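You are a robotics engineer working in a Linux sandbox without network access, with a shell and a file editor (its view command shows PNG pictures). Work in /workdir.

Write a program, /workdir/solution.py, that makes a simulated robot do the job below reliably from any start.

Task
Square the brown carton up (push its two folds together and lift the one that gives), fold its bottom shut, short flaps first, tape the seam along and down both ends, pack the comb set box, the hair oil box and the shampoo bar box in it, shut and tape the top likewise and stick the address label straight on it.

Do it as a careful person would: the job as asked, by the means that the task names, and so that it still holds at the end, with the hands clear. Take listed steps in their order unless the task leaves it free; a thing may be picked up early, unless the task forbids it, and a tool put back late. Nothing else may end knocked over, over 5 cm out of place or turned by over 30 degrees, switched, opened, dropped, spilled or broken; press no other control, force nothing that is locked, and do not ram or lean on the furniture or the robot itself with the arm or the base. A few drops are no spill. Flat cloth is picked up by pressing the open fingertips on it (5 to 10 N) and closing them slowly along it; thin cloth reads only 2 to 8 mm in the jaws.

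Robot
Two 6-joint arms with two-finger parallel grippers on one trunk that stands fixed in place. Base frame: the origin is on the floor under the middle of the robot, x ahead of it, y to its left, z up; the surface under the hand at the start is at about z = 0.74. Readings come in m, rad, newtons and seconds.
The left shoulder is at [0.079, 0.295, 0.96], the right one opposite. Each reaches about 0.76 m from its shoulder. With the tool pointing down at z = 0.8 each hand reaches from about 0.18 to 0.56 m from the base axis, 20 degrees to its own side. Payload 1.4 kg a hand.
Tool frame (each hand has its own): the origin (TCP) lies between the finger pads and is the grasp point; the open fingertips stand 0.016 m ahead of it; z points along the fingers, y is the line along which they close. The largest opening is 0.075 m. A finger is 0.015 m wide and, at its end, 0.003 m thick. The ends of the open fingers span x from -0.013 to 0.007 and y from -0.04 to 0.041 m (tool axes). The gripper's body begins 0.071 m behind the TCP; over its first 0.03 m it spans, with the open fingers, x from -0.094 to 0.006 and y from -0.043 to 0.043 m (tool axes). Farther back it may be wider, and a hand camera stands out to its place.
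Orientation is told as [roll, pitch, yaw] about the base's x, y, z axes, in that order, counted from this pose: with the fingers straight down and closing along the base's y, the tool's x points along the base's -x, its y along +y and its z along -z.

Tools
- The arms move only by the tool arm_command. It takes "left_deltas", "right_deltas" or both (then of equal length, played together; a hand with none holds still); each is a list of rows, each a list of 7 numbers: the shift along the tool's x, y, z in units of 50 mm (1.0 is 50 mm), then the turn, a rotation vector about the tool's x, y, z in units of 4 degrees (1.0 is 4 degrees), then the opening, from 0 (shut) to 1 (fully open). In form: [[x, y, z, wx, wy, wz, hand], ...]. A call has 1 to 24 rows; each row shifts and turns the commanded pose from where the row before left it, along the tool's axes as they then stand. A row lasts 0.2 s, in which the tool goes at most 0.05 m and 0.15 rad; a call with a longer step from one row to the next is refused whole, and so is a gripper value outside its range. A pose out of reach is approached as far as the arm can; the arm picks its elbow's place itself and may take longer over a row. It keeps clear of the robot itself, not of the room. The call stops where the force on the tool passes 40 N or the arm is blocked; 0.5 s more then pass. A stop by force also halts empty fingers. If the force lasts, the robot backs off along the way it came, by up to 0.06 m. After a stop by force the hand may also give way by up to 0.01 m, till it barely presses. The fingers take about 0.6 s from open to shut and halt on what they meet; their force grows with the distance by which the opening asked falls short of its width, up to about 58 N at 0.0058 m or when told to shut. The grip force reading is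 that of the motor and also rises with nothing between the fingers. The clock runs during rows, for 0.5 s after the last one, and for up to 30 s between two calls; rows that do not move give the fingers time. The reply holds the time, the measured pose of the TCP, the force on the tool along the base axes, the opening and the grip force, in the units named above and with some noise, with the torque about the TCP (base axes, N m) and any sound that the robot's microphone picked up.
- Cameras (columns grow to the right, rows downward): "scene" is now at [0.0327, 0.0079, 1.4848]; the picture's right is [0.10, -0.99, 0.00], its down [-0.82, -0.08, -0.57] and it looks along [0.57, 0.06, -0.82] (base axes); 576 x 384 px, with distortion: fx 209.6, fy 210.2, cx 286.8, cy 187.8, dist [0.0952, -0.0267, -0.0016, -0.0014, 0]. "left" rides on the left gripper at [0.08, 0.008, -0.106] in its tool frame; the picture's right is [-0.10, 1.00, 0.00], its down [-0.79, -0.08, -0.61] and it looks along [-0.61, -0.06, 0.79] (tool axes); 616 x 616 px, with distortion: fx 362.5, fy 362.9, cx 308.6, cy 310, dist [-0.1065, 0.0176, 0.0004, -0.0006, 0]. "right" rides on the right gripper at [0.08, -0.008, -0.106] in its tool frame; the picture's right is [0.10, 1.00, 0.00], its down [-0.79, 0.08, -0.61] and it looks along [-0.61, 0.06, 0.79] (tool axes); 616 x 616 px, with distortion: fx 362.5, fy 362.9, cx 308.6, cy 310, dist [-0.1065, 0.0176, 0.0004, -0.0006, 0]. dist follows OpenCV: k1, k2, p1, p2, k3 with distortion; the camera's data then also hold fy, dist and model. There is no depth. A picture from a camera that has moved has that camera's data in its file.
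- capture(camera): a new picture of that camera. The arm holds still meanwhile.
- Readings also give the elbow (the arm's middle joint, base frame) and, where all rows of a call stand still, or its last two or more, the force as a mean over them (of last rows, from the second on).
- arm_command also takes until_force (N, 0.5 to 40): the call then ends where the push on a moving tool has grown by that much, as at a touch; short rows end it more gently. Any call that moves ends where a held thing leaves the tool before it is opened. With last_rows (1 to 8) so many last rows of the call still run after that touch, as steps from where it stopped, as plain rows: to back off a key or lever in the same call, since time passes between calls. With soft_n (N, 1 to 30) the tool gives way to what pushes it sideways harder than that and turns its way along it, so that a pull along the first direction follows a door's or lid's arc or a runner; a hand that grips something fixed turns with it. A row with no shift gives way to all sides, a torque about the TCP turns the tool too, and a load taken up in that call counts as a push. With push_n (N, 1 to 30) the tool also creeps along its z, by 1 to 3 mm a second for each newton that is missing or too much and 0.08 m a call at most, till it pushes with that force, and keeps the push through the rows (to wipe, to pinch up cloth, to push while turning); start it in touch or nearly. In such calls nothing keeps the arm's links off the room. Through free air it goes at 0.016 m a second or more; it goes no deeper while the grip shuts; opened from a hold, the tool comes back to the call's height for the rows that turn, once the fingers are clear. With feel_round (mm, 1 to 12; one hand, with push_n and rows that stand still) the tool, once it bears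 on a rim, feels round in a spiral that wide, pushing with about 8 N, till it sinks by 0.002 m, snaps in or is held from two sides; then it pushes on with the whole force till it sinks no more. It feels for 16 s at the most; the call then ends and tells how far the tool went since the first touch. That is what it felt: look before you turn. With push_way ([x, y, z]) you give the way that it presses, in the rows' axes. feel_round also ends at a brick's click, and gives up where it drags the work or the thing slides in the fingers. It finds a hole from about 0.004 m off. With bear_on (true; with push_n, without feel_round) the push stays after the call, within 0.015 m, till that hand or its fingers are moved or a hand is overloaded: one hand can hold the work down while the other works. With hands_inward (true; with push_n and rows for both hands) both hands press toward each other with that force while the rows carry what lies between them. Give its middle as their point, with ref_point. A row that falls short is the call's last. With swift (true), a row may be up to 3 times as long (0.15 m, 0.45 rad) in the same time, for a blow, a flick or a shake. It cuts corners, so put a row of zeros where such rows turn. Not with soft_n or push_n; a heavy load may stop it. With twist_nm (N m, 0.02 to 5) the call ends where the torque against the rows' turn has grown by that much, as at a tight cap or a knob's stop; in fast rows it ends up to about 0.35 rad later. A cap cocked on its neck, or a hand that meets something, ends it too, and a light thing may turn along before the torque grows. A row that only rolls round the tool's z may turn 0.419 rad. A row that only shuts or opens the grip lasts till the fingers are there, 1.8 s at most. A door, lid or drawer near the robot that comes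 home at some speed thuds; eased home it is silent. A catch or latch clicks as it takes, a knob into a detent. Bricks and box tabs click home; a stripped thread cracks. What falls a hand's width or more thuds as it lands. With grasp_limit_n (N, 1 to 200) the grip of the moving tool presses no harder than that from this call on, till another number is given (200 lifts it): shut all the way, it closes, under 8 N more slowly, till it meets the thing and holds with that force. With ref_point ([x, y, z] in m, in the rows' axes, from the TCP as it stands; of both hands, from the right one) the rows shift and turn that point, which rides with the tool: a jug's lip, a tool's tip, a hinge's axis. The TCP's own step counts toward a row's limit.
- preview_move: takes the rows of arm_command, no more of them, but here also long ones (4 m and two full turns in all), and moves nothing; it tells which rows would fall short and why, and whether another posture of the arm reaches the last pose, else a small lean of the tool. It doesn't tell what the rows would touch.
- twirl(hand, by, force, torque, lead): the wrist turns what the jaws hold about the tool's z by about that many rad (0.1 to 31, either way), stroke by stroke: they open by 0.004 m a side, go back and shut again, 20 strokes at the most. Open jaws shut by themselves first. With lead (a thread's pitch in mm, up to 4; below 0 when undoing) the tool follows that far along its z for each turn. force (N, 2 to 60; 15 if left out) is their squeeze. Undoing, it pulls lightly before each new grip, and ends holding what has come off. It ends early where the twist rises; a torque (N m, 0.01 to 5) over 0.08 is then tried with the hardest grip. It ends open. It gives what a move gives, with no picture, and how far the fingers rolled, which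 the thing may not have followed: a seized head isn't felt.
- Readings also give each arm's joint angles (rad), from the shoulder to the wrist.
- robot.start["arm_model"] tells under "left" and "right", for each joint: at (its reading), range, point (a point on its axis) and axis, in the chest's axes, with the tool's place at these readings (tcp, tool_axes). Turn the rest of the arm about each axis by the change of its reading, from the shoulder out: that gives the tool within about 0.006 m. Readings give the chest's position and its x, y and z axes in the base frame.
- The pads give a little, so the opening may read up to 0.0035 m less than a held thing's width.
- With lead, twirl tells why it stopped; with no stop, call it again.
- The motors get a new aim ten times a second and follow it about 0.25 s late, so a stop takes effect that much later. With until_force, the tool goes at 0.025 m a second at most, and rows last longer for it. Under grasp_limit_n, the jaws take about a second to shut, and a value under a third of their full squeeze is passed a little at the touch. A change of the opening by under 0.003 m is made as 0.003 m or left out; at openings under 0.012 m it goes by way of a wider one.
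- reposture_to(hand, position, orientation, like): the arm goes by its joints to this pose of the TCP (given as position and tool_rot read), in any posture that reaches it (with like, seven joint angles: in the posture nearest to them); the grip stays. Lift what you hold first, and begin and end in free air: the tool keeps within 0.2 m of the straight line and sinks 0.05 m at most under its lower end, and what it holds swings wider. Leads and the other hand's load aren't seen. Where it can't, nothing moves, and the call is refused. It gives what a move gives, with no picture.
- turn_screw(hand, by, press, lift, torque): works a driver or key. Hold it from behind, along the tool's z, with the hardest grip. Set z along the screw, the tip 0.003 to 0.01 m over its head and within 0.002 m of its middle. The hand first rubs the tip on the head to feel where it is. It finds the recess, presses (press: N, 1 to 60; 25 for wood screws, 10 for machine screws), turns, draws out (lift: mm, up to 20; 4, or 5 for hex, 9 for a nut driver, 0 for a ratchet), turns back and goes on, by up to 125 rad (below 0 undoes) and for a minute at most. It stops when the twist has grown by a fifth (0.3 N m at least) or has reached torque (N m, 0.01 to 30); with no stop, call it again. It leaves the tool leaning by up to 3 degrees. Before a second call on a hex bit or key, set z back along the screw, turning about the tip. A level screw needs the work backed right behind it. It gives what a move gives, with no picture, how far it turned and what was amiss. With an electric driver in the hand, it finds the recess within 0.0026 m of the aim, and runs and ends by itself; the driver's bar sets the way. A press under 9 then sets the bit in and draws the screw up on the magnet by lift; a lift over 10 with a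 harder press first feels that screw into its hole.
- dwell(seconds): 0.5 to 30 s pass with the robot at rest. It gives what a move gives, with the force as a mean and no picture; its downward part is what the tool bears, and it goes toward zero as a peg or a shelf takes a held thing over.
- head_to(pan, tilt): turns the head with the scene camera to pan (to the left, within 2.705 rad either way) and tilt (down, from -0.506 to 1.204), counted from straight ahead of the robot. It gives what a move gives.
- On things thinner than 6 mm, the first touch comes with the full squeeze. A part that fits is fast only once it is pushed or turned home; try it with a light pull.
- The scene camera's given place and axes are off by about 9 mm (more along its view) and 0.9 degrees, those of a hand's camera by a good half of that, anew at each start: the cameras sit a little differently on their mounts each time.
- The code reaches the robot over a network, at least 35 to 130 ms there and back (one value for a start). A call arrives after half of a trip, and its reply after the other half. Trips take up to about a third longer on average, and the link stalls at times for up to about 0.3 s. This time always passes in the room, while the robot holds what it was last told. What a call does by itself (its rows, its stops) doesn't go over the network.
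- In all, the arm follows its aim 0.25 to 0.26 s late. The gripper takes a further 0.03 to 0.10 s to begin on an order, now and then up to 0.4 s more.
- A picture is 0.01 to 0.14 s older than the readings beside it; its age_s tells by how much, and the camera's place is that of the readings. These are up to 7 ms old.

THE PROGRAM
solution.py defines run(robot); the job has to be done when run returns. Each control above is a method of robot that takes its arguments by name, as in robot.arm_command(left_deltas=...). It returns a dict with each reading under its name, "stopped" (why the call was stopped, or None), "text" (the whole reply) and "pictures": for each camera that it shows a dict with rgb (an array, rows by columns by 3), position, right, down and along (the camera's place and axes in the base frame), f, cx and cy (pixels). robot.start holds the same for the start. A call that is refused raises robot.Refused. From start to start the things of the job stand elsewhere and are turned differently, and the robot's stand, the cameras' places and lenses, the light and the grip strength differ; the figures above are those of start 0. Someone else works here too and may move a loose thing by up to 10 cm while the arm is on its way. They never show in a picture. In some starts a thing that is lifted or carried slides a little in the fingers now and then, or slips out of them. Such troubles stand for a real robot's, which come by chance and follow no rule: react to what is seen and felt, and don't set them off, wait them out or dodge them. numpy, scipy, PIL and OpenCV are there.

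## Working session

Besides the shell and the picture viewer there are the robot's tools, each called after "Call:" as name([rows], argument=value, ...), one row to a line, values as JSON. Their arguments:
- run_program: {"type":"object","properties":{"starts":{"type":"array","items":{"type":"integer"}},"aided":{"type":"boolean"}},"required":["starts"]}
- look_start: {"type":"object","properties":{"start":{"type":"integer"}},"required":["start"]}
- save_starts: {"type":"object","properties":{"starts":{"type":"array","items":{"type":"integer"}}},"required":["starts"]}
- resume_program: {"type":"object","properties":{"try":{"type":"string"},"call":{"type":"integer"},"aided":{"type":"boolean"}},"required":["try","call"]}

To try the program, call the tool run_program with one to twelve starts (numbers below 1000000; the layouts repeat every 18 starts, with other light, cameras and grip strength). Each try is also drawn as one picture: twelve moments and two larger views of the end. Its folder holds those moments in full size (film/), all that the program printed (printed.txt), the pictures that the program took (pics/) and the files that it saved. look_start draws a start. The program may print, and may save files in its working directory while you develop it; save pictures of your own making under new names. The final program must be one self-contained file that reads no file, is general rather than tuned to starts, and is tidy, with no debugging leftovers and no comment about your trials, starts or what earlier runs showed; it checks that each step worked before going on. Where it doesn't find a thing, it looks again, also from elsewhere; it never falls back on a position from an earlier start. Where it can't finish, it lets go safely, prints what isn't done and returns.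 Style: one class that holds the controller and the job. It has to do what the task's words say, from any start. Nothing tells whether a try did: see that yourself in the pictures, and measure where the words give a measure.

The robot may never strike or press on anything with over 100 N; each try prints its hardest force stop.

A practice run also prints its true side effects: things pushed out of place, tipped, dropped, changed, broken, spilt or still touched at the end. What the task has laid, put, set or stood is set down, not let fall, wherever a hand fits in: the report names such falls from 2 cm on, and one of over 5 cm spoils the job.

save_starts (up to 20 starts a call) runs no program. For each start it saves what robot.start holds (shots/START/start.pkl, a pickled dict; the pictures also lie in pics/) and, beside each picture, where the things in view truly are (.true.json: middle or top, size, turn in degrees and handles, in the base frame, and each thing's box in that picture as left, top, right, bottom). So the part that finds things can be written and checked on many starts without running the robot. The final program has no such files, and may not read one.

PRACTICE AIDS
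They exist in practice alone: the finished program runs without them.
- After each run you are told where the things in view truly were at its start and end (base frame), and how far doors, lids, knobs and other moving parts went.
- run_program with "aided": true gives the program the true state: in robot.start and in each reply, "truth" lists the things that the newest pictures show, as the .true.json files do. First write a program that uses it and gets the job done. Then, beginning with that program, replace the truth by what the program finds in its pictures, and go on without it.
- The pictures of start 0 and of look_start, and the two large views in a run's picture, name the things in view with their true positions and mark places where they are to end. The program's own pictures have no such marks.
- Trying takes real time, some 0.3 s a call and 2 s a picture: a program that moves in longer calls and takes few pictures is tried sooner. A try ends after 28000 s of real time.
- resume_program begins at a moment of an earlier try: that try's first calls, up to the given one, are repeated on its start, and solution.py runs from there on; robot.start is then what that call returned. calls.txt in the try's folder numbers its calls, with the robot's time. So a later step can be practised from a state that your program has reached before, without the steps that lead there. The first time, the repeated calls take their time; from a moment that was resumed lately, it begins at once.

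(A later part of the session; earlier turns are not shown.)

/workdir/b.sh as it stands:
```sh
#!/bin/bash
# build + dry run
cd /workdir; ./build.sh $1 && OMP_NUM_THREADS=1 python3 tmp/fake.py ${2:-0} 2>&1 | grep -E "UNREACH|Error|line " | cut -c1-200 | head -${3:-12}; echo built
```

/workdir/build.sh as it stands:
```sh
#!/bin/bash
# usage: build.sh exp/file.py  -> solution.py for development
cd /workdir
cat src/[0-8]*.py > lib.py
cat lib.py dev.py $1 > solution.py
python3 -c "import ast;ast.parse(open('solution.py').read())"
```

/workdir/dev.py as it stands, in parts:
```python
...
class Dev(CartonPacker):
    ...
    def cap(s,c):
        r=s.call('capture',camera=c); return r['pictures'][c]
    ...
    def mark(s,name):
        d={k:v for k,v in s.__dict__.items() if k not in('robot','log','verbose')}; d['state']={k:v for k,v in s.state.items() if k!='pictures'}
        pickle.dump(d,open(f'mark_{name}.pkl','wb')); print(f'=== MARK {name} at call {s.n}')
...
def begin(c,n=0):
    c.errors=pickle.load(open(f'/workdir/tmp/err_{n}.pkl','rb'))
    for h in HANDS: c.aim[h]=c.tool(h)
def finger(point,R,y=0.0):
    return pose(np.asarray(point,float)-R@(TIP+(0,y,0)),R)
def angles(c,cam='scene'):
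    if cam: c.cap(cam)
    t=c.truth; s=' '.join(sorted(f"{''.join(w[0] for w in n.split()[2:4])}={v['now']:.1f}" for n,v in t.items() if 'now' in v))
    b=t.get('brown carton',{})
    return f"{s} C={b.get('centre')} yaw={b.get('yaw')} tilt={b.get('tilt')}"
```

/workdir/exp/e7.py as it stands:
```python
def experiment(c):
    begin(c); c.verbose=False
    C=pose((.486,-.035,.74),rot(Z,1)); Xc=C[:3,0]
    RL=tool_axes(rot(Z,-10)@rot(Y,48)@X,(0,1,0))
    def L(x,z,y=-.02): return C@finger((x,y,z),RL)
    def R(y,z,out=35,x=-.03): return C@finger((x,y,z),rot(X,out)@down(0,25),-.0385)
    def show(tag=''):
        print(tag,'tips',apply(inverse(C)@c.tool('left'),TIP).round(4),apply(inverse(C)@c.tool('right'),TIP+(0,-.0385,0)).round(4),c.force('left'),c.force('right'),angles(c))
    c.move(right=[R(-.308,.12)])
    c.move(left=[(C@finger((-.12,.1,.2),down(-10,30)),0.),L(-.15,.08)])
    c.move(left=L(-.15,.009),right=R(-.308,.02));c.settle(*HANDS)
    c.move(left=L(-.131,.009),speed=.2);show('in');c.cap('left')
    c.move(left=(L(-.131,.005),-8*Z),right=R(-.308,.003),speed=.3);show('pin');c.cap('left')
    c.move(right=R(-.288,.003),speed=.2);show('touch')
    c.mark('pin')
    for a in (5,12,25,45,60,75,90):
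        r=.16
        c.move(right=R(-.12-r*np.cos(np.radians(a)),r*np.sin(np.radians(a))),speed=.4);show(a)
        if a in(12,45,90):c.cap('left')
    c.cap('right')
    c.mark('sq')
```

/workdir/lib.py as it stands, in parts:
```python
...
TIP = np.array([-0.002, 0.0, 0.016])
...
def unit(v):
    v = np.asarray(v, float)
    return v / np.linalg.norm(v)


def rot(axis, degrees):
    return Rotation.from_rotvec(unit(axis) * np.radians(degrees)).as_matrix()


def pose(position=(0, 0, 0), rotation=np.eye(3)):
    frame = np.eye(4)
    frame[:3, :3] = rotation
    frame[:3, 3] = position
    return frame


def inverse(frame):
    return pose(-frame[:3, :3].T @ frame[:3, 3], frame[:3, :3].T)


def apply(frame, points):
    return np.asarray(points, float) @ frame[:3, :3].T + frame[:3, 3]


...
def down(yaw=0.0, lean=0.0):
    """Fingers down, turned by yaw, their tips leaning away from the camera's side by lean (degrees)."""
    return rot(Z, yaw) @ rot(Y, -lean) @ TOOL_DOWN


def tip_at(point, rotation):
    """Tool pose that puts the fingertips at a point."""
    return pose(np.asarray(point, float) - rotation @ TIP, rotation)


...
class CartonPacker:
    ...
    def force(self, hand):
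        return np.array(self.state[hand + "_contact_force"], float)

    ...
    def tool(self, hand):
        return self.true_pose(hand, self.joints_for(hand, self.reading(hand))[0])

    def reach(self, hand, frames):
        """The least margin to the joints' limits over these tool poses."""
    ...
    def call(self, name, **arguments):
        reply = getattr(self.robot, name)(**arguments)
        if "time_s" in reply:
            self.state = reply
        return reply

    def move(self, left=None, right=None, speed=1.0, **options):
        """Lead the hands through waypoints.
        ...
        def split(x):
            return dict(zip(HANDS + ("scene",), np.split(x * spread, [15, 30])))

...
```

Call:
run_program(starts=[0], aided=true)

```text
start 0: the program ran to its end; ended at 24 s after 33 calls; force stops 0; side effects: post carton front bottom is still touched; picture: runs/017_start0/film.png
truly, at the start (base frame, m): brown carton middle [0.486, -0.035, 0.742], turned -89.0 degrees; comb set box middle [0.358, 0.193, 0.753], turned -91.0 degrees; brown carton inside top [0.441, -0.036, 0.828], turned -89.0 degrees; hair oil box middle [0.429, 0.188, 0.76], turned -95.0 degrees; shampoo bar box middle [0.516, 0.18, 0.756], turned -90.0 degrees; address label middle [0.606, 0.202, 0.815], turned -81.0 degrees; brown carton left bottom flap middle [0.395, -0.002, 0.749], turned to 0.0 degrees (shut 90.0, open 0.0); brown carton front bottom flap middle [0.392, -0.037, 0.742], turned to 0.0 degrees (shut 90.0, open 0.0); brown carton back bottom flap middle [0.396, -0.207, 0.752], turned to 0.0 degrees (shut 90.0, open 0.0); brown carton left wall middle [0.485, 0.0, 0.749], turned to 2.0 degrees (shut 90.0, open 0.0); brown carton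 back wall middle [0.489, -0.205, 0.752], turned to 178.0 degrees (shut 90.0, open 0.0); label feeder middle [0.632, 0.206, 0.777], turned -81.0 degrees; brown carton left top flap middle [0.575, 0.002, 0.749], turned to 0.0 degrees (shut 90.0, open 0.0); brown carton front top flap middle [0.58, -0.033, 0.742], turned to 0.0 degrees (shut 90.0, open 0.0); brown carton back top flap middle [0.583, -0.203, 0.752], turned to 0.0 degrees (shut 90.0, open 0.0)
truly, at the end (base frame, m): brown carton middle [0.489, -0.035, 0.742], turned -90.0 degrees; comb set box middle [0.358, 0.193, 0.753], turned -91.0 degrees; brown carton inside top [0.444, -0.036, 0.829], turned -90.0 degrees; hair oil box middle [0.429, 0.188, 0.76], turned -95.0 degrees; shampoo bar box middle [0.516, 0.18, 0.756], turned -90.0 degrees; address label middle [0.606, 0.202, 0.815], turned -81.0 degrees; brown carton front bottom flap middle [0.395, -0.036, 0.742], turned to -0.0 degrees (shut 90.0, open 0.0); brown carton left bottom flap middle [0.399, -0.001, 0.749], turned to 0.0 degrees (shut 90.0, open 0.0); brown carton left wall middle [0.489, 0.0, 0.749], turned to 2.0 degrees (shut 90.0, open 0.0); brown carton back bottom flap middle [0.396, -0.206, 0.752], turned to 0.0 degrees (shut 90.0, open 0.0); brown carton back wall middle [0.49, -0.205, 0.752], turned to 178.0 degrees (shut 90.0, open 0.0); brown carton front top flap middle [0.583, -0.035, 0.742], turned to 0.0 degrees (shut 90.0, open 0.0); brown carton left top flap middle [0.578, 0.0, 0.749], turned to 0.0 degrees (shut 90.0, open 0.0); brown carton back top flap middle [0.584, -0.205, 0.752], turned to 0.0 degrees (shut 90.0, open 0.0); red tape gun middle [0.495, -0.41, 0.769], turned -3.0 degrees; label feeder middle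 [0.632, 0.206, 0.777], turned -81.0 degrees
truly, parts that move: brown carton left bottom flap turns from 90 (shut) to 0 (open) degrees: 0 at the start, 0 to 0 on the way, 0 at the end; brown carton front bottom flap turns from 90 (shut) to 0 (open) degrees: 0 at the start, 0 to 0 on the way, -0 at the end; brown carton back bottom flap turns from 90 (shut) to 0 (open) degrees: 0 at the start, 0 to 0 on the way, 0 at the end; brown carton left wall turns from 90 (shut) to 0 (open) degrees: 2 at the start, 2 to 2 on the way, 2 at the end; brown carton back wall turns from 90 (shut) to 0 (open) degrees: 178 at the start, 178 to 178 on the way, 178 at the end; brown carton left top flap turns from 90 (shut) to 0 (open) degrees: 0 at the start, 0 to 0 on the way, 0 at the end; brown carton front top flap turns from 90 (shut) to 0 (open) degrees: 0 at the start, 0 to 0 on the way, 0 at the end; brown carton back top flap turns from 90 (shut) to 0 (open) degrees: 0 at the start, 0 to 0 on the way, 0 at the end
in tips [-0.1313 -0.0213  0.0097] [-0.0242 -0.3054  0.0254] [-2.3  0.9  0.1] [-1.7 -0.1  9.1] bb=0.0 bt=0.0 bw=178.0 fb=0.0 ft=0.0 lb=0.0 lt=0.0 lw=2.0 C=[0.489, -0.035, 0.742] yaw=-90.0 tilt=0
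pin tips [-0.1335 -0.0237  0.0051] [-0.0205 -0.301   0.0235] [-3.1  4.3 10.9] [-3.4 -0.2 10.8] bb=0.0 bt=0.0 bw=178.0 fb=-0.0 ft=0.0 lb=0.0 lt=0.0 lw=2.0 C=[0.489, -0.035, 0.742] yaw=-90.0 tilt=0
touch tips [-0.1335 -0.0236  0.0052] [-0.021  -0.2885  0.017 ] [-2.7  1.8 10.6] [ 0.3 -2.6  3.8] bb=0.0 bt=0.0 bw=178.0 fb=-0.0 ft=0.0 lb=0.0 lt=0.0 lw=2.0 C=[0.489, -0.035, 0.742] yaw=-90.0 tilt=0
=== MARK pin at call 15
5 tips [-0.1335 -0.0236  0.0053] [-0.0237 -0.2831  0.0177] [-2.9  2.1 11.2] [ 2.1 -0.8 -0.3] bb=0.0 bt=0.0 bw=178.0 fb=-0.0 ft=0.0 lb=0.0 lt=0.0 lw=2.0 C=[0.489, -0.035, 0.742] yaw=-90.0 tilt=0
12 tips [-0.1335 -0.0236  0.0053] [-0.0333 -0.2746  0.0314] [-2.4  2.4 11. ] [ 3.3 -2.3 -2.3] bb=0.0 bt=0.0 bw=178.0 fb=-0.0 ft=0.0 lb=0.0 lt=0.0 lw=2.0 C=[0.489, -0.035, 0.742] yaw=-90.0 tilt=0
25 tips [-0.1335 -0.0236  0.0053] [-0.0305 -0.2647  0.0677] [-2.7  2.4 10.5] [-0.5  0.1 -2. ] bb=0.0 bt=0.0 bw=178.0 fb=-0.0 ft=0.0 lb=0.0 lt=0.0 lw=2.0 C=[0.489, -0.035, 0.742] yaw=-90.0 tilt=0
45 tips [-0.1335 -0.0236  0.0053] [-0.0302 -0.2334  0.1124] [-2.2  2.8 11.2] [ 1.2  0.2 -1.4] bb=0.0 bt=0.0 bw=178.0 fb=-0.0 ft=0.0 lb=0.0 lt=0.0 lw=2.0 C=[0.489, -0.035, 0.742] yaw=-90.0 tilt=0
60 tips [-0.1334 -0.0236  0.0053] [-0.03   -0.2003  0.1388] [-2.7  1.5 11. ] [ 2.1 -0.9 -2.1] bb=0.0 bt=0.0 bw=178.0 fb=-0.0 ft=0.0 lb=0.0 lt=0.0 lw=2.0 C=[0.489, -0.035, 0.742] yaw=-90.0 tilt=0
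75 tips [-0.1334 -0.0236  0.0053] [-0.03   -0.1608  0.155 ] [-2.   1.8 10.9] [ 0.6 -0.7 -1.6] bb=0.0 bt=0.0 bw=178.0 fb=-0.0 ft=0.0 lb=0.0 lt=0.0 lw=2.0 C=[0.489, -0.035, 0.742] yaw=-90.0 tilt=0
90 tips [-0.1334 -0.0236  0.0053] [-0.0283 -0.119   0.1635] [-3.1  1.7  9.3] [-4.6 -1.2 -2. ] bb=0.0 bt=0.0 bw=178.0 fb=-0.0 ft=0.0 lb=0.0 lt=0.0 lw=2.0 C=[0.489, -0.035, 0.742] yaw=-90.0 tilt=0
=== MARK sq at call 33
```

```bash
cd /workdir && cat > exp/e7b.py <<'EOF'
RESUME='017_start0 pin'
def experiment(c):
    c.verbose=False
    C=pose((.489,-.035,.74),rot(Z,0)); Xc=C[:3,0]
    def R(y,z,out=25,x=-.042): return C@finger((x,y,z),rot(X,out)@down(0,30),-.0385)
    def show(tag=''):
        print(tag,'tips',apply(inverse(C)@c.tool('left'),TIP).round(4),apply(inverse(C)@c.tool('right'),TIP+(0,-.0385,0)).round(4),c.force('left'),c.force('right'),angles(c))
    c.move(right=[R(-.29,.05),R(-.303,.04)])
    c.move(right=R(-.303,.004),speed=.3);show('down')
    c.move(right=R(-.284,.004),speed=.2);show('touch');c.cap('right')
    c.mark('pin')
    for a in (5,12,25,45,60,75,90):
        r=.157
        c.move(right=R(-.12-r*np.cos(np.radians(a)),r*np.sin(np.radians(a))),speed=.4);show(a)
        if a in(12,45,90):c.cap('left')
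    c.cap('right')
    c.mark('sq')
EOF
./b.sh exp/e7b.py
```

```text
built
```

Call:
resume_program(try="017_start0", call=15, aided=true)

```text
start 0: the program ran to its end; ended at 28 s after 24 calls; force stops 0; side effects: post carton right bottom is still touched; post carton front bottom is still touched; picture: runs/018_start0/film.png
truly, at the start (base frame, m): brown carton middle [0.486, -0.035, 0.742], turned -89.0 degrees; comb set box middle [0.358, 0.193, 0.753], turned -91.0 degrees; brown carton inside top [0.441, -0.036, 0.828], turned -89.0 degrees; hair oil box middle [0.429, 0.188, 0.76], turned -95.0 degrees; shampoo bar box middle [0.516, 0.18, 0.756], turned -90.0 degrees; address label middle [0.606, 0.202, 0.815], turned -81.0 degrees; brown carton left bottom flap middle [0.395, -0.002, 0.749], turned to 0.0 degrees (shut 90.0, open 0.0); brown carton front bottom flap middle [0.392, -0.037, 0.742], turned to 0.0 degrees (shut 90.0, open 0.0); brown carton back bottom flap middle [0.396, -0.207, 0.752], turned to 0.0 degrees (shut 90.0, open 0.0); brown carton left wall middle [0.485, 0.0, 0.749], turned to 2.0 degrees (shut 90.0, open 0.0); brown carton back wall middle [0.489, -0.205, 0.752], turned to 178.0 degrees (shut 90.0, open 0.0); label feeder middle [0.632, 0.206, 0.777], turned -81.0 degrees; brown carton left top flap middle [0.575, 0.002, 0.749], turned to 0.0 degrees (shut 90.0, open 0.0); brown carton front top flap middle [0.58, -0.033, 0.742], turned to 0.0 degrees (shut 90.0, open 0.0); brown carton back top flap middle [0.583, -0.203, 0.752], turned to 0.0 degrees (shut 90.0, open 0.0)
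truly, at the end (base frame, m): brown carton middle [0.489, -0.033, 0.742], turned -89.0 degrees; comb set box middle [0.358, 0.193, 0.753], turned -91.0 degrees; brown carton inside top [0.445, -0.033, 0.829], turned -89.0 degrees; hair oil box middle [0.429, 0.188, 0.76], turned -95.0 degrees; shampoo bar box middle [0.516, 0.18, 0.756], turned -90.0 degrees; address label middle [0.606, 0.202, 0.815], turned -81.0 degrees; brown carton front bottom flap middle [0.396, -0.034, 0.742], turned to 0.0 degrees (shut 90.0, open 0.0); brown carton back bottom flap middle [0.396, -0.038, 0.915], turned to 0.0 degrees (shut 90.0, open 0.0); brown carton right bottom flap middle [0.402, -0.158, 0.828], turned to -0.0 degrees (shut 90.0, open 0.0); brown carton back wall middle [0.489, -0.037, 0.915], turned to 91.5 degrees (shut 90.0, open 0.0); brown carton right wall middle [0.492, -0.156, 0.829], turned to 88.5 degrees (shut 90.0, open 0.0); brown carton left bottom flap middle [0.397, 0.086, 0.829], turned to 0.0 degrees (shut 90.0, open 0.0); brown carton right top flap middle [0.582, -0.155, 0.828], turned to -0.0 degrees (shut 90.0, open 0.0); brown carton back top flap middle [0.583, -0.035, 0.915], turned to 0.0 degrees (shut 90.0, open 0.0); brown carton left wall middle [0.487, 0.087, 0.829], turned to 88.5 degrees (shut 90.0, open 0.0); brown carton front top flap middle [0.583, -0.031, 0.742], turned to 0.0 degrees (shut 90.0, open 0.0)
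truly, parts that move: brown carton left bottom flap turns from 90 (shut) to 0 (open) degrees: 0 at the start, 0 to 0 on the way, 0 at the end; brown carton front bottom flap turns from 90 (shut) to 0 (open) degrees: 0 at the start, 0 to 0 on the way, 0 at the end; brown carton back bottom flap turns from 90 (shut) to 0 (open) degrees: 0 at the start, 0 to 0 on the way, 0 at the end; brown carton left wall turns from 90 (shut) to 0 (open) degrees: 2 at the start, 2 to 88.5 on the way, 88.5 at the end; brown carton back wall turns from 90 (shut) to 0 (open) degrees: 178 at the start, 91.5 to 178 on the way, 91.5 at the end; brown carton left top flap turns from 90 (shut) to 0 (open) degrees: 0 at the start, 0 to 0 on the way, 0 at the end; brown carton front top flap turns from 90 (shut) to 0 (open) degrees: 0 at the start, 0 to 0 on the way, 0 at the end; brown carton back top flap turns from 90 (shut) to 0 (open) degrees: 0 at the start, 0 to 0 on the way, 0 at the end
down tips [-0.1363 -0.0256  0.0056] [-0.0447 -0.3021  0.005 ] [-2.2  1.1 10.3] [-2.1 -0.1  4.6] bb=0.0 bt=0.0 bw=178.0 fb=-0.0 ft=0.0 lb=0.0 lt=0.0 lw=2.0 C=[0.489, -0.035, 0.742] yaw=-90.0 tilt=0
touch tips [-0.1362 -0.0256  0.0056] [-0.0427 -0.2896  0.0055] [-2.1  0.9 10.7] [ 1. -4.  1.] bb=0.0 bt=0.0 bw=178.0 fb=-0.0 ft=0.0 lb=0.0 lt=0.0 lw=2.0 C=[0.489, -0.035, 0.742] yaw=-90.0 tilt=0
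=== MARK pin at call 21
5 tips [-0.1363 -0.0256  0.0056] [-0.0428 -0.289   0.0106] [-2.4  2.4 10.6] [ 2.3 -4.7 -3.2] bb=0.0 bt=0.0 bw=176.3 fb=-0.0 ft=0.0 lb=0.0 lt=0.0 lw=3.7 rw=3.7 C=[0.489, -0.035, 0.742] yaw=-90.0 tilt=0
12 tips [-0.1363 -0.0256  0.0056] [-0.0419 -0.2873  0.0292] [-2.8  1.8 10. ] [ 0.3 -3.1 -3.8] bb=0.0 bt=0.0 bw=170.0 fb=-0.0 ft=0.0 lb=0.0 lw=10.0 rb=-0.0 rw=10.0 C=[0.489, -0.035, 0.742] yaw=-90.0 tilt=0
25 tips [-0.1362 -0.0255  0.0056] [-0.041  -0.2777  0.0638] [-1.4  0.7 10.4] [ 0.9 -2.5 -2.8] bb=0.0 bt=0.0 bw=157.8 fb=-0.0 lb=0.0 lt=0.0 lw=22.2 rb=-0.0 rw=22.2 C=[0.489, -0.035, 0.742] yaw=-90.0 tilt=0
45 tips [-0.1353 -0.0245  0.0055] [-0.0371 -0.2486  0.1101] [-2.7  1.1 10. ] [-0.7 -4.2 -1.4] bb=0.0 bt=0.0 bw=139.4 fb=-0.0 lb=0.0 lt=0.0 lw=40.6 rb=-0.0 rw=40.6 C=[0.489, -0.033, 0.742] yaw=-89.0 tilt=0
60 tips [-0.1353 -0.0245  0.0055] [-0.0377 -0.2101  0.1349] [-2.2  2.4  9.8] [ 0.2 -2.3 -1.9] bb=0.0 bt=0.0 bw=122.9 fb=-0.0 ft=0.0 lb=0.0 lw=57.1 rb=-0.0 rt=-0.0 rw=57.1 C=[0.489, -0.033, 0.742] yaw=-89.0 tilt=0
75 tips [-0.1353 -0.0245  0.0055] [-0.0389 -0.1695  0.1503] [-2.2  1.4 10.2] [ 0.1 -3.2 -2.7] bb=0.0 bt=0.0 bw=107.5 fb=-0.0 ft=0.0 lb=0.0 lw=72.5 rb=-0.0 rt=-0.0 rw=72.5 C=[0.489, -0.033, 0.742] yaw=-89.0 tilt=0
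90 tips [-0.1353 -0.0245  0.0055] [-0.0401 -0.1282  0.1568] [-2.3  1.6 10.5] [ 0.1 -2.9  1.2] bb=0.0 bt=0.0 bw=91.5 fb=0.0 ft=0.0 lb=0.0 lw=88.5 rb=-0.0 rt=-0.0 rw=88.5 C=[0.489, -0.033, 0.742] yaw=-89.0 tilt=0
=== MARK sq at call 39
```

```bash
cd /workdir
cat > exp/e8.py <<'EOF'
RESUME='018_start0 sq'
def experiment(c):
    c.verbose=False
    C=pose((.489,-.033,.74),rot(Z,0)); Xc=C[:3,0]
    def R(a,out=25,x=-.042,r=.157): return C@finger((x,-.12-r*np.cos(np.radians(a)),r*np.sin(np.radians(a))),rot(X,out)@down(0,30),-.0385)
    def show(tag=''):
        print(tag,c.force('right'),angles(c))
    for a,b in((90,50),(105,60),(120,70),(135,80)):
        c.move(right=[R(k) for k in np.linspace(max(b,70),a,4)],speed=.4);show(f'at {a}')
        c.move(right=[R(k) for k in np.linspace(a,b,4)],speed=.4);show('off')
        c.call('dwell',seconds=8);show('8s')
EOF
./b.sh exp/e8.py
```

```text
built
```

Call:
resume_program(try="018_start0", call=39, aided=true)

```text
start 0: the program ran to its end; ended at 87 s after 24 calls; force stops 0; side effects: post carton right bottom is still touched; post carton front bottom is still touched; picture: runs/019_start0/film.png
truly, at the start (base frame, m): brown carton middle [0.486, -0.035, 0.742], turned -89.0 degrees; comb set box middle [0.358, 0.193, 0.753], turned -91.0 degrees; brown carton inside top [0.441, -0.036, 0.828], turned -89.0 degrees; hair oil box middle [0.429, 0.188, 0.76], turned -95.0 degrees; shampoo bar box middle [0.516, 0.18, 0.756], turned -90.0 degrees; address label middle [0.606, 0.202, 0.815], turned -81.0 degrees; brown carton left bottom flap middle [0.395, -0.002, 0.749], turned to 0.0 degrees (shut 90.0, open 0.0); brown carton front bottom flap middle [0.392, -0.037, 0.742], turned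 to 0.0 degrees (shut 90.0, open 0.0); brown carton back bottom flap middle [0.396, -0.207, 0.752], turned to 0.0 degrees (shut 90.0, open 0.0); brown carton left wall middle [0.485, 0.0, 0.749], turned to 2.0 degrees (shut 90.0, open 0.0); brown carton back wall middle [0.489, -0.205, 0.752], turned to 178.0 degrees (shut 90.0, open 0.0); label feeder middle [0.632, 0.206, 0.777], turned -81.0 degrees; brown carton left top flap middle [0.575, 0.002, 0.749], turned to 0.0 degrees (shut 90.0, open 0.0); brown carton front top flap middle [0.58, -0.033, 0.742], turned to 0.0 degrees (shut 90.0, open 0.0); brown carton back top flap middle [0.583, -0.203, 0.752], turned to 0.0 degrees (shut 90.0, open 0.0)
truly, at the end (base frame, m): brown carton middle [0.492, -0.037, 0.742], turned -90.0 degrees; comb set box middle [0.358, 0.193, 0.753], turned -91.0 degrees; brown carton inside top [0.447, -0.036, 0.828], turned -90.0 degrees; hair oil box middle [0.429, 0.189, 0.76], turned -95.0 degrees; shampoo bar box middle [0.516, 0.18, 0.756], turned -90.0 degrees; address label middle [0.606, 0.202, 0.815], turned -81.0 degrees; brown carton front bottom flap middle [0.398, -0.036, 0.742], turned to -0.0 degrees (shut 90.0, open 0.0); brown carton right bottom flap middle [0.401, -0.168, 0.828], turned to -0.6 degrees (shut 90.0, open 0.0); brown carton back bottom flap middle [0.398, -0.055, 0.914], turned to 0.0 degrees (shut 90.0, open 0.0); brown carton back wall middle [0.491, -0.056, 0.914], turned to 96.6 degrees (shut 90.0, open 0.0); brown carton right wall middle [0.49, -0.168, 0.828], turned to 83.4 degrees (shut 90.0, open 0.0); brown carton left bottom flap middle [0.402, 0.075, 0.828], turned to 1.0 degrees (shut 90.0, open 0.0); brown carton right top flap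 middle [0.58, -0.169, 0.828], turned to -0.0 degrees (shut 90.0, open 0.0); brown carton back top flap middle [0.585, -0.057, 0.915], turned to -1.2 degrees (shut 90.0, open 0.0); brown carton left wall middle [0.492, 0.075, 0.828], turned to 83.4 degrees (shut 90.0, open 0.0); brown carton front top flap middle [0.585, -0.037, 0.742], turned to 0.0 degrees (shut 90.0, open 0.0)
truly, parts that move: brown carton left bottom flap turns from 90 (shut) to 0 (open) degrees: 0 at the start, 0 to 1 on the way, 1 at the end; brown carton front bottom flap turns from 90 (shut) to 0 (open) degrees: 0 at the start, 0 to 3 on the way, -0 at the end; brown carton back bottom flap turns from 90 (shut) to 0 (open) degrees: 0 at the start, 0 to 0 on the way, 0 at the end; brown carton left wall turns from 90 (shut) to 0 (open) degrees: 2 at the start, 2 to 135 on the way, 83.4 at the end; brown carton back wall turns from 90 (shut) to 0 (open) degrees: 178 at the start, 45 to 178 on the way, 96.6 at the end; brown carton left top flap turns from 90 (shut) to 0 (open) degrees: 0 at the start, 0 to 8.2 on the way, 1.3 at the end; brown carton front top flap turns from 90 (shut) to 0 (open) degrees: 0 at the start, 0 to 0 on the way, 0 at the end; brown carton back top flap turns from 90 (shut) to 0 (open) degrees: 0 at the start, -4.5 to 0 on the way, -1.2 at the end
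at 90 [-4.4 -2.2  0.2] bb=0.0 bt=0.0 bw=90.4 fb=-0.0 ft=0.0 lb=0.0 lw=89.6 rb=-0.0 rt=-0.0 rw=89.6 C=[0.489, -0.033, 0.742] yaw=-89.0 tilt=0
off [ 1.  -0.4  0.4] bb=0.0 bt=0.0 bw=128.0 fb=-0.0 lb=0.0 lw=52.0 rb=0.0 rt=-0.0 rw=52.0 C=[0.489, -0.033, 0.742] yaw=-89.0 tilt=0
8s [-0.2 -0.8  1.3] bb=0.0 bt=0.0 bw=128.1 fb=-0.0 lb=0.0 lw=51.9 rb=-0.0 rt=-0.0 rw=51.9 C=[0.489, -0.033, 0.742] yaw=-89.0 tilt=0
at 105 [-2.9 -3.9 -1.4] bb=0.0 bt=0.0 bw=74.2 fb=-0.0 ft=0.0 lb=0.0 lw=105.8 rb=0.0 rt=-0.0 rw=105.8 C=[0.489, -0.033, 0.742] yaw=-89.0 tilt=0
off [0.4 0.9 1.5] bb=0.0 bt=0.0 bw=118.7 fb=-0.0 ft=0.0 lb=0.0 lw=61.3 rb=0.0 rt=-0.0 rw=61.3 C=[0.489, -0.033, 0.742] yaw=-89.0 tilt=0
8s [-1.3  0.3  1.2] bb=0.0 bt=0.0 bw=118.9 fb=-0.0 ft=0.0 lb=0.0 lw=61.1 rb=0.0 rt=-0.0 rw=61.1 C=[0.489, -0.033, 0.742] yaw=-89.0 tilt=0
at 120 [-3.  -2.8  1.2] bb=0.0 bt=0.0 bw=58.4 fb=-0.0 ft=0.0 lb=0.0 lw=121.6 rb=0.0 rt=-0.0 rw=121.6 C=[0.49, -0.033, 0.742] yaw=-89.0 tilt=0
off [ 1.6  1.  -0.1] bb=0.0 bt=0.0 bw=108.0 fb=-0.0 ft=0.0 lb=0.0 lw=72.0 rb=0.0 rt=-0.0 rw=72.0 C=[0.49, -0.033, 0.742] yaw=-89.0 tilt=0
8s [2.4 1.1 0.1] bb=0.0 bt=0.0 bw=108.1 fb=-0.0 ft=0.0 lb=0.0 lw=71.9 rb=0.0 rt=-0.0 rw=71.9 C=[0.49, -0.033, 0.742] yaw=-89.0 tilt=0
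at 135 [-6.6 -6.2  3.3] bb=0.0 bt=-4.5 bw=45.0 fb=3.0 ft=0.0 lb=1.0 lt=8.2 lw=135.0 rb=-0.6 rt=-0.0 rw=135.0 C=[0.491, -0.037, 0.745] yaw=-90.0 tilt=3
off [ 1.   1.6 -1.1] bb=0.0 bt=-1.2 bw=96.5 fb=-0.0 ft=0.0 lb=1.0 lw=83.5 rb=-0.6 rt=-0.0 rw=83.5 C=[0.491, -0.037, 0.742] yaw=-90.0 tilt=0
8s [2.4 0.1 0.8] bb=0.0 bt=-1.2 bw=96.6 fb=-0.0 ft=0.0 lb=1.0 lw=83.4 rb=-0.6 rt=-0.0 rw=83.4 C=[0.492, -0.037, 0.742] yaw=-90.0 tilt=0
```

```bash
cd /workdir && python3 - <<'EOF'
s=open('dev.py').read()
a=s.index('def angles'); 
s=s[:a]+'''def angles(c,cam='scene',allof=False):
    if cam: c.cap(cam)
    t=c.truth; w=[v['now'] if 'back' not in n else 180-v['now'] for n,v in t.items() if n.endswith('wall')]
    s=' '.join(sorted(f"{''.join(w[0] for w in n.split()[2:4])}={v['now']:.0f}" for n,v in t.items() if n.endswith('flap') and (allof or abs(v['now'])>.5)))
    b=t.get('brown carton',{})
    return f"W={w[0] if w else -1:.1f} {s} C={b.get('centre')} {b.get('yaw')}/{b.get('tilt')}"
'''
open('dev.py','w').write(s)
s=open('exp/e8.py').read()
a=s.index('    for a,b in')
s=s[:a]+'''    for a,hold in((90,0),(105,0),(105,25),(120,0),(120,25)):
        c.move(right=[R(k) for k in np.linspace(10 if a>90 else 88,a,8)],speed=.6)
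        if hold: c.call('dwell',seconds=hold)
        show(f'at {a} hold {hold}')
        c.move(right=[R(k) for k in np.linspace(a,8,8)],speed=.6);show('off')
        c.call('dwell',seconds=8);show('8s')
'''
open('exp/e8.py','w').write(s)
EOF
./b.sh exp/e8.py
```

```text
built
```

Call:
resume_program(try="018_start0", call=39, aided=true)

```text
start 0: the program ran to its end; ended at 163 s after 32 calls; force stops 0; side effects: post carton right is still touched; post carton back bottom is still touched; post carton front bottom is still touched; picture: runs/020_start0/film.png
truly, at the start (base frame, m): brown carton middle [0.486, -0.035, 0.742], turned -89.0 degrees; comb set box middle [0.358, 0.193, 0.753], turned -91.0 degrees; brown carton inside top [0.441, -0.036, 0.828], turned -89.0 degrees; hair oil box middle [0.429, 0.188, 0.76], turned -95.0 degrees; shampoo bar box middle [0.516, 0.18, 0.756], turned -90.0 degrees; address label middle [0.606, 0.202, 0.815], turned -81.0 degrees; brown carton left bottom flap middle [0.395, -0.002, 0.749], turned to 0.0 degrees (shut 90.0, open 0.0); brown carton front bottom flap middle [0.392, -0.037, 0.742], turned to 0.0 degrees (shut 90.0, open 0.0); brown carton back bottom flap middle [0.396, -0.207, 0.752], turned to 0.0 degrees (shut 90.0, open 0.0); brown carton left wall middle [0.485, 0.0, 0.749], turned to 2.0 degrees (shut 90.0, open 0.0); brown carton back wall middle [0.489, -0.205, 0.752], turned to 178.0 degrees (shut 90.0, open 0.0); label feeder middle [0.632, 0.206, 0.777], turned -81.0 degrees; brown carton left top flap middle [0.575, 0.002, 0.749], turned to 0.0 degrees (shut 90.0, open 0.0); brown carton front top flap middle [0.58, -0.033, 0.742], turned to 0.0 degrees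 (shut 90.0, open 0.0); brown carton back top flap middle [0.583, -0.203, 0.752], turned to 0.0 degrees (shut 90.0, open 0.0)
truly, at the end (base frame, m): brown carton middle [0.49, -0.032, 0.742], turned -89.0 degrees; comb set box middle [0.358, 0.193, 0.753], turned -91.0 degrees; brown carton inside top [0.445, -0.033, 0.829], turned -89.0 degrees; hair oil box middle [0.429, 0.188, 0.76], turned -95.0 degrees; shampoo bar box middle [0.516, 0.18, 0.756], turned -90.0 degrees; address label middle [0.606, 0.202, 0.815], turned -81.0 degrees; brown carton front bottom flap middle [0.396, -0.034, 0.742], turned to -0.0 degrees (shut 90.0, open 0.0); brown carton right bottom flap middle [0.405, -0.236, 0.763], turned to 0.0 degrees (shut 90.0, open 0.0); brown carton right wall middle [0.494, -0.235, 0.763], turned to 14.6 degrees (shut 90.0, open 0.0); brown carton left bottom flap middle [0.399, 0.004, 0.767], turned to 0.0 degrees (shut 90.0, open 0.0); brown carton back bottom flap middle [0.4, -0.198, 0.789], turned to 0.0 degrees (shut 90.0, open 0.0); brown carton back wall middle [0.494, -0.196, 0.789], turned to 165.4 degrees (shut 90.0, open 0.0); red tape gun middle [0.495, -0.41, 0.769], turned -3.0 degrees; brown carton right top flap middle [0.584, -0.233, 0.763], turned to -0.0 degrees (shut 90.0, open 0.0); brown carton left wall middle [0.489, 0.006, 0.767], turned to 14.6 degrees (shut 90.0, open 0.0); brown carton back top flap middle [0.587, -0.194, 0.789], turned to 0.0 degrees (shut 90.0, open 0.0)
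truly, parts that move: brown carton left bottom flap turns from 90 (shut) to 0 (open) degrees: 0 at the start, 0 to 0 on the way, 0 at the end; brown carton front bottom flap turns from 90 (shut) to 0 (open) degrees: 0 at the start, 0 to 0.1 on the way, -0 at the end; brown carton back bottom flap turns from 90 (shut) to 0 (open) degrees: 0 at the start, 0 to 0 on the way, 0 at the end; brown carton left wall turns from 90 (shut) to 0 (open) degrees: 2 at the start, 2 to 122.4 on the way, 14.6 at the end; brown carton back wall turns from 90 (shut) to 0 (open) degrees: 178 at the start, 57.6 to 178 on the way, 165.4 at the end; brown carton left top flap turns from 90 (shut) to 0 (open) degrees: 0 at the start, 0 to 0 on the way, 0 at the end; brown carton front top flap turns from 90 (shut) to 0 (open) degrees: 0 at the start, 0 to 0 on the way, -0 at the end; brown carton back top flap turns from 90 (shut) to 0 (open) degrees: 0 at the start, 0 to 0 on the way, 0 at the end
at 90 hold 0 [-2.6 -2.8 -0.7] W=89.1  C=[0.489, -0.033, 0.742] -89.0/0
off [0.1 0.4 2.7] W=13.5  C=[0.489, -0.033, 0.742] -89.0/0
8s [0.2 0.3 1.6] W=13.4  C=[0.489, -0.033, 0.742] -89.0/0
at 105 hold 0 [ 0.3 -2.4  0.6] W=105.7  C=[0.489, -0.033, 0.742] -89.0/0
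off [-0.4  0.4  3.6] W=14.5  C=[0.489, -0.032, 0.742] -89.0/0
8s [0.2 0.1 2.7] W=14.4  C=[0.49, -0.033, 0.742] -89.0/0
at 105 hold 25 [-1.3 -2.5  1.1] W=106.1  C=[0.49, -0.032, 0.742] -89.0/0
off [-3.4 -0.4  3.8] W=14.3  C=[0.49, -0.032, 0.742] -89.0/0
8s [ 0.  -0.3  2. ] W=14.3  C=[0.49, -0.032, 0.742] -89.0/0
at 120 hold 0 [-5.  -3.8  1.2] W=122.0  C=[0.49, -0.032, 0.742] -89.0/0
off [-1.8 -0.9  1.9] W=14.5  C=[0.49, -0.032, 0.742] -89.0/0
8s [ 0.  -1.1  2.3] W=14.5  C=[0.49, -0.032, 0.742] -89.0/0
at 120 hold 25 [-1.4 -2.2  0.7] W=122.4  C=[0.49, -0.032, 0.742] -89.0/0
off [ 1.3 -1.3  1. ] W=14.7  C=[0.49, -0.032, 0.742] -89.0/0
8s [0.4 0.9 0.5] W=14.6  C=[0.49, -0.032, 0.742] -89.0/0
```

```bash
cd /workdir && python3 - <<'EOF'
s=open('exp/e8.py').read()
a=s.index('    for a,hold in')
s=s[:a]+'''    def R2(a,r=.157): return R(a,out=55,r=r)
    w=88
    for a,hold in((90,0),(105,0),(105,25),(122,0)):
        c.move(right=[R2(k) for k in np.linspace(w,a,6)],speed=.6)
        if hold: c.call('dwell',seconds=hold)
        show(f'at {a} hold {hold}')
        for w in range(a-15,10,-10):
            c.move(right=R2(w),speed=.6); t=angles(c)
            if float(t.split()[0][2:])>w+7: break
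        print('free',w,t)
        c.call('dwell',seconds=8);show('8s')
'''
open('exp/e8.py','w').write(s)
EOF
./b.sh exp/e8.py
```

```text
built
```

Call:
resume_program(try="018_start0", call=39, aided=true)

```text
start 0: the program ran to its end; ended at 130 s after 71 calls; force stops 0; side effects: post carton front bottom is still touched; picture: runs/021_start0/film.png
truly, at the start (base frame, m): brown carton middle [0.486, -0.035, 0.742], turned -89.0 degrees; comb set box middle [0.358, 0.193, 0.753], turned -91.0 degrees; brown carton inside top [0.441, -0.036, 0.828], turned -89.0 degrees; hair oil box middle [0.429, 0.188, 0.76], turned -95.0 degrees; shampoo bar box middle [0.516, 0.18, 0.756], turned -90.0 degrees; address label middle [0.606, 0.202, 0.815], turned -81.0 degrees; brown carton left bottom flap middle [0.395, -0.002, 0.749], turned to 0.0 degrees (shut 90.0, open 0.0); brown carton front bottom flap middle [0.392, -0.037, 0.742], turned to 0.0 degrees (shut 90.0, open 0.0); brown carton back bottom flap middle [0.396, -0.207, 0.752], turned to 0.0 degrees (shut 90.0, open 0.0); brown carton left wall middle [0.485, 0.0, 0.749], turned to 2.0 degrees (shut 90.0, open 0.0); brown carton back wall middle [0.489, -0.205, 0.752], turned to 178.0 degrees (shut 90.0, open 0.0); label feeder middle [0.632, 0.206, 0.777], turned -81.0 degrees; brown carton left top flap middle [0.575, 0.002, 0.749], turned to 0.0 degrees (shut 90.0, open 0.0); brown carton front top flap middle [0.58, -0.033, 0.742], turned to 0.0 degrees (shut 90.0, open 0.0); brown carton back top flap middle [0.583, -0.203, 0.752], turned to 0.0 degrees (shut 90.0, open 0.0)
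truly, at the end (base frame, m): brown carton middle [0.49, -0.032, 0.742], turned -89.0 degrees; comb set box middle [0.358, 0.193, 0.753], turned -91.0 degrees; brown carton inside top [0.445, -0.033, 0.829], turned -89.0 degrees; hair oil box middle [0.429, 0.188, 0.76], turned -95.0 degrees; shampoo bar box middle [0.516, 0.18, 0.756], turned -90.0 degrees; address label middle [0.606, 0.202, 0.815], turned -81.0 degrees; brown carton front bottom flap middle [0.396, -0.034, 0.742], turned to -0.0 degrees (shut 90.0, open 0.0); brown carton right bottom flap middle [0.403, -0.2, 0.815], turned to 0.0 degrees (shut 90.0, open 0.0); brown carton right wall middle [0.493, -0.199, 0.815], turned to 58.4 degrees (shut 90.0, open 0.0); brown carton left bottom flap middle [0.398, 0.043, 0.817], turned to 0.0 degrees (shut 90.0, open 0.0); brown carton back bottom flap middle [0.398, -0.123, 0.89], turned to 0.0 degrees (shut 90.0, open 0.0); brown carton back wall middle [0.491, -0.121, 0.89], turned to 121.6 degrees (shut 90.0, open 0.0); brown carton right top flap middle [0.583, -0.197, 0.815], turned to -0.0 degrees (shut 90.0, open 0.0); brown carton left wall middle [0.488, 0.045, 0.817], turned to 58.4 degrees (shut 90.0, open 0.0); brown carton back top flap middle [0.585, -0.12, 0.89], turned to -0.3 degrees (shut 90.0, open 0.0); red tape gun middle [0.495, -0.41, 0.769], turned -3.0 degrees
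truly, parts that move: brown carton left bottom flap turns from 90 (shut) to 0 (open) degrees: 0 at the start, 0 to 0 on the way, 0 at the end; brown carton front bottom flap turns from 90 (shut) to 0 (open) degrees: 0 at the start, 0 to 0 on the way, -0 at the end; brown carton back bottom flap turns from 90 (shut) to 0 (open) degrees: 0 at the start, 0 to 0 on the way, 0 at the end; brown carton left wall turns from 90 (shut) to 0 (open) degrees: 2 at the start, 2 to 124.6 on the way, 58.4 at the end; brown carton back wall turns from 90 (shut) to 0 (open) degrees: 178 at the start, 55.4 to 178 on the way, 121.6 at the end; brown carton left top flap turns from 90 (shut) to 0 (open) degrees: 0 at the start, 0 to 0 on the way, 0 at the end; brown carton front top flap turns from 90 (shut) to 0 (open) degrees: 0 at the start, 0 to 0 on the way, 0 at the end; brown carton back top flap turns from 90 (shut) to 0 (open) degrees: 0 at the start, -0.3 to 0 on the way, -0.3 at the end
at 90 hold 0 [ 0.2 -2.2  1.8] W=90.8  C=[0.489, -0.033, 0.742] -89.0/0
free 15 W=30.2  C=[0.489, -0.033, 0.742] -89.0/0
8s [-1.5  2.3  1.5] W=30.2  C=[0.489, -0.033, 0.742] -89.0/0
at 105 hold 0 [-1.3 -2.8 -1. ] W=107.5  C=[0.489, -0.033, 0.742] -89.0/0
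free 30 W=37.7  C=[0.49, -0.033, 0.742] -89.0/0
8s [-3.4  2.1  0.4] W=37.7  C=[0.49, -0.033, 0.742] -89.0/0
at 105 hold 25 [-0.8 -1.7  1.5] W=107.1  C=[0.49, -0.032, 0.742] -89.0/0
free 40 W=49.7  C=[0.49, -0.032, 0.742] -89.0/0
8s [-1.6  2.1  0.2] W=49.7  C=[0.49, -0.032, 0.742] -89.0/0
at 122 hold 0 [-5.  -3.9  2.5] W=124.6  C=[0.49, -0.032, 0.742] -89.0/0
free 47 W=58.4  C=[0.49, -0.032, 0.742] -89.0/0
8s [-1.7  1.6  0.7] W=58.4  C=[0.49, -0.032, 0.742] -89.0/0
```

```bash
cd /workdir && python3 - <<'EOF'
s=open('exp/e8.py').read()
s=s.replace("((90,0),(105,0),(105,25),(122,0))","((120,1),(120,1),(120,2),(120,4),(120,8))")
s=s.replace("if hold: c.call('dwell',seconds=hold)","for _ in range(hold): c.call('dwell',seconds=30)")
s=s.replace("range(a-15,10,-10)","range(a-20,10,-10)")
s+="    for _ in range(3): c.call('dwell',seconds=30);show('30s')\n"
open('exp/e8.py','w').write(s)
EOF
./b.sh exp/e8.py
```

```text
built
```

Call:
resume_program(try="018_start0", call=39, aided=true)

```text
start 0: the program ran to its end; ended at 693 s after 92 calls; force stops 0; side effects: post carton front bottom is still touched; picture: runs/022_start0/film.png
truly, at the start (base frame, m): brown carton middle [0.486, -0.035, 0.742], turned -89.0 degrees; comb set box middle [0.358, 0.193, 0.753], turned -91.0 degrees; brown carton inside top [0.441, -0.036, 0.828], turned -89.0 degrees; hair oil box middle [0.429, 0.188, 0.76], turned -95.0 degrees; shampoo bar box middle [0.516, 0.18, 0.756], turned -90.0 degrees; address label middle [0.606, 0.202, 0.815], turned -81.0 degrees; brown carton left bottom flap middle [0.395, -0.002, 0.749], turned to 0.0 degrees (shut 90.0, open 0.0); brown carton front bottom flap middle [0.392, -0.037, 0.742], turned to 0.0 degrees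 (shut 90.0, open 0.0); brown carton back bottom flap middle [0.396, -0.207, 0.752], turned to 0.0 degrees (shut 90.0, open 0.0); brown carton left wall middle [0.485, 0.0, 0.749], turned to 2.0 degrees (shut 90.0, open 0.0); brown carton back wall middle [0.489, -0.205, 0.752], turned to 178.0 degrees (shut 90.0, open 0.0); label feeder middle [0.632, 0.206, 0.777], turned -81.0 degrees; brown carton left top flap middle [0.575, 0.002, 0.749], turned to 0.0 degrees (shut 90.0, open 0.0); brown carton front top flap middle [0.58, -0.033, 0.742], turned to 0.0 degrees (shut 90.0, open 0.0); brown carton back top flap middle [0.583, -0.203, 0.752], turned to 0.0 degrees (shut 90.0, open 0.0)
truly, at the end (base frame, m): brown carton middle [0.492, -0.033, 0.742], turned -89.0 degrees; comb set box middle [0.358, 0.193, 0.753], turned -91.0 degrees; brown carton inside top [0.447, -0.033, 0.829], turned -89.0 degrees; hair oil box middle [0.429, 0.188, 0.76], turned -95.0 degrees; shampoo bar box middle [0.516, 0.18, 0.756], turned -90.0 degrees; address label middle [0.606, 0.203, 0.815], turned -81.0 degrees; brown carton front bottom flap middle [0.398, -0.034, 0.742], turned to -0.0 degrees (shut 90.0, open 0.0); brown carton right bottom flap middle [0.404, -0.183, 0.824], turned to 0.0 degrees (shut 90.0, open 0.0); brown carton right wall middle [0.494, -0.181, 0.824], turned to 71.5 degrees (shut 90.0, open 0.0); brown carton back bottom flap middle [0.399, -0.088, 0.907], turned to 0.0 degrees (shut 90.0, open 0.0); brown carton left bottom flap middle [0.4, 0.061, 0.825], turned to 0.0 degrees (shut 90.0, open 0.0); brown carton back wall middle [0.492, -0.086, 0.907], turned to 108.5 degrees (shut 90.0, open 0.0); brown carton right top flap middle [0.584,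 -0.18, 0.824], turned to 0.0 degrees (shut 90.0, open 0.0); brown carton left wall middle [0.49, 0.062, 0.825], turned to 71.5 degrees (shut 90.0, open 0.0); brown carton back top flap middle [0.586, -0.085, 0.907], turned to 0.0 degrees (shut 90.0, open 0.0); brown carton front top flap middle [0.585, -0.031, 0.742], turned to -0.0 degrees (shut 90.0, open 0.0)
truly, parts that move: brown carton left bottom flap turns from 90 (shut) to 0 (open) degrees: 0 at the start, 0 to 0 on the way, 0 at the end; brown carton front bottom flap turns from 90 (shut) to 0 (open) degrees: 0 at the start, 0 to 0 on the way, -0 at the end; brown carton back bottom flap turns from 90 (shut) to 0 (open) degrees: 0 at the start, 0 to 0 on the way, 0 at the end; brown carton left wall turns from 90 (shut) to 0 (open) degrees: 2 at the start, 2 to 123.8 on the way, 71.5 at the end; brown carton back wall turns from 90 (shut) to 0 (open) degrees: 178 at the start, 56.2 to 178 on the way, 108.5 at the end; brown carton left top flap turns from 90 (shut) to 0 (open) degrees: 0 at the start, 0 to 0 on the way, 0 at the end; brown carton front top flap turns from 90 (shut) to 0 (open) degrees: 0 at the start, 0 to 0 on the way, -0 at the end; brown carton back top flap turns from 90 (shut) to 0 (open) degrees: 0 at the start, 0 to 0 on the way, 0 at the end
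at 120 hold 1 [-0.6 -2.2  0.3] W=123.0  C=[0.49, -0.033, 0.742] -89.0/0
free 60 W=70.4  C=[0.49, -0.033, 0.742] -89.0/0
8s [-2.8  1.9 -0.5] W=70.2  C=[0.49, -0.033, 0.742] -89.0/0
at 120 hold 1 [-1.5 -1.   0.9] W=123.2  C=[0.49, -0.033, 0.742] -89.0/0
free 60 W=70.6  C=[0.49, -0.033, 0.742] -89.0/0
8s [-2.   1.8  0.1] W=70.5  C=[0.49, -0.033, 0.742] -89.0/0
at 120 hold 2 [-0.8 -1.6  2. ] W=123.7  C=[0.49, -0.033, 0.742] -89.0/0
free 60 W=71.5  C=[0.49, -0.033, 0.742] -89.0/0
8s [-1.6  0.4  0.2] W=71.4  C=[0.49, -0.033, 0.742] -89.0/0
at 120 hold 4 [-0.2 -1.5  1.9] W=123.8  C=[0.491, -0.033, 0.742] -89.0/0
free 60 W=71.5  C=[0.491, -0.033, 0.742] -89.0/0
8s [-2.8  2.2  0.9] W=71.5  C=[0.491, -0.033, 0.742] -89.0/0
at 120 hold 8 [-0.6 -1.6  0.6] W=123.8  C=[0.491, -0.033, 0.742] -89.0/0
free 60 W=71.5  C=[0.491, -0.033, 0.742] -89.0/0
8s [-2.2  1.9 -0.4] W=71.5  C=[0.491, -0.033, 0.742] -89.0/0
30s [-1.7  0.5  0.2] W=71.5  C=[0.491, -0.033, 0.742] -89.0/0
30s [-1.7  0.8  0.7] W=71.5  C=[0.492, -0.033, 0.742] -89.0/0
30s [-1.1  0.4  0.1] W=71.5  C=[0.492, -0.033, 0.742] -89.0/0
```

```bash
cd /workdir
cat > exp/e9.py <<'EOF'
def experiment(c):
    begin(c); c.verbose=False
    def view(h,target,az,el,dist,roll=0):
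        a=rot(Z,az)@rot(Y,el)@X
        Rc=np.column_stack([np.cross(np.cross(a,unit(np.cross(a,Z))),a),np.cross(a,unit(np.cross(a,Z))),a])
        Rc=np.column_stack([unit(np.cross(Z,a)),np.cross(a,unit(np.cross(Z,a))),a])@rot(Z,roll)@rot(X,-18)
        return pose(np.array(target)-a*dist,Rc)@inverse(c.mount[h])
    G=(.56,-.41,.77)
    for az,el,d in((0,75,.24),(40,35,.25),(-45,35,.27),(0,30,.26),(70,45,.22)):
        P=view('right',G,az,el,d); print(az,el,P[:3,3],c.reach('right',[P]),apply(P,TIP))
        if c.reach('right',[P])>0.02 and apply(P,TIP)[2]>.83:
            c.move(right=P); c.cap('right')
    for p,R in(((.56,-.36,.87),down(0,40)),((.55,-.5,.87),down(50,35)),((.55,-.33,.86),down(-70,35)),((.42,-.40,.86),down(0,0))):
        P=tip_at(p,R);print(c.reach('right',[P]))
        if c.reach('right',[P])>0.02: c.move(right=P); c.cap('right')
EOF
./b.sh exp/e9.py; python3 tmp/fake.py 0
```

```text
built
0 75 [ 0.5693 -0.4096  0.8894] -2.322480554309966 [ 0.57   -0.4098  0.8733]
40 35 [ 0.5001 -0.4597  0.8732] 0.7309773690225354 [ 0.5086 -0.4529  0.8613]
-45 35 [ 0.4937 -0.3431  0.8847] 1.0459827175616314 [ 0.5012 -0.3509  0.8727]
0 30 [ 0.4648 -0.4096  0.871 ] 0.9370984683460506 [ 0.4767 -0.4098  0.8601]
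70 45 [ 0.5468 -0.4451  0.8639] 0.06342178937117904 [ 0.5499 -0.4371  0.8503]
1.285889085436336
0.22085277635199407
0.5561353541006999
0.4498876696412215
```

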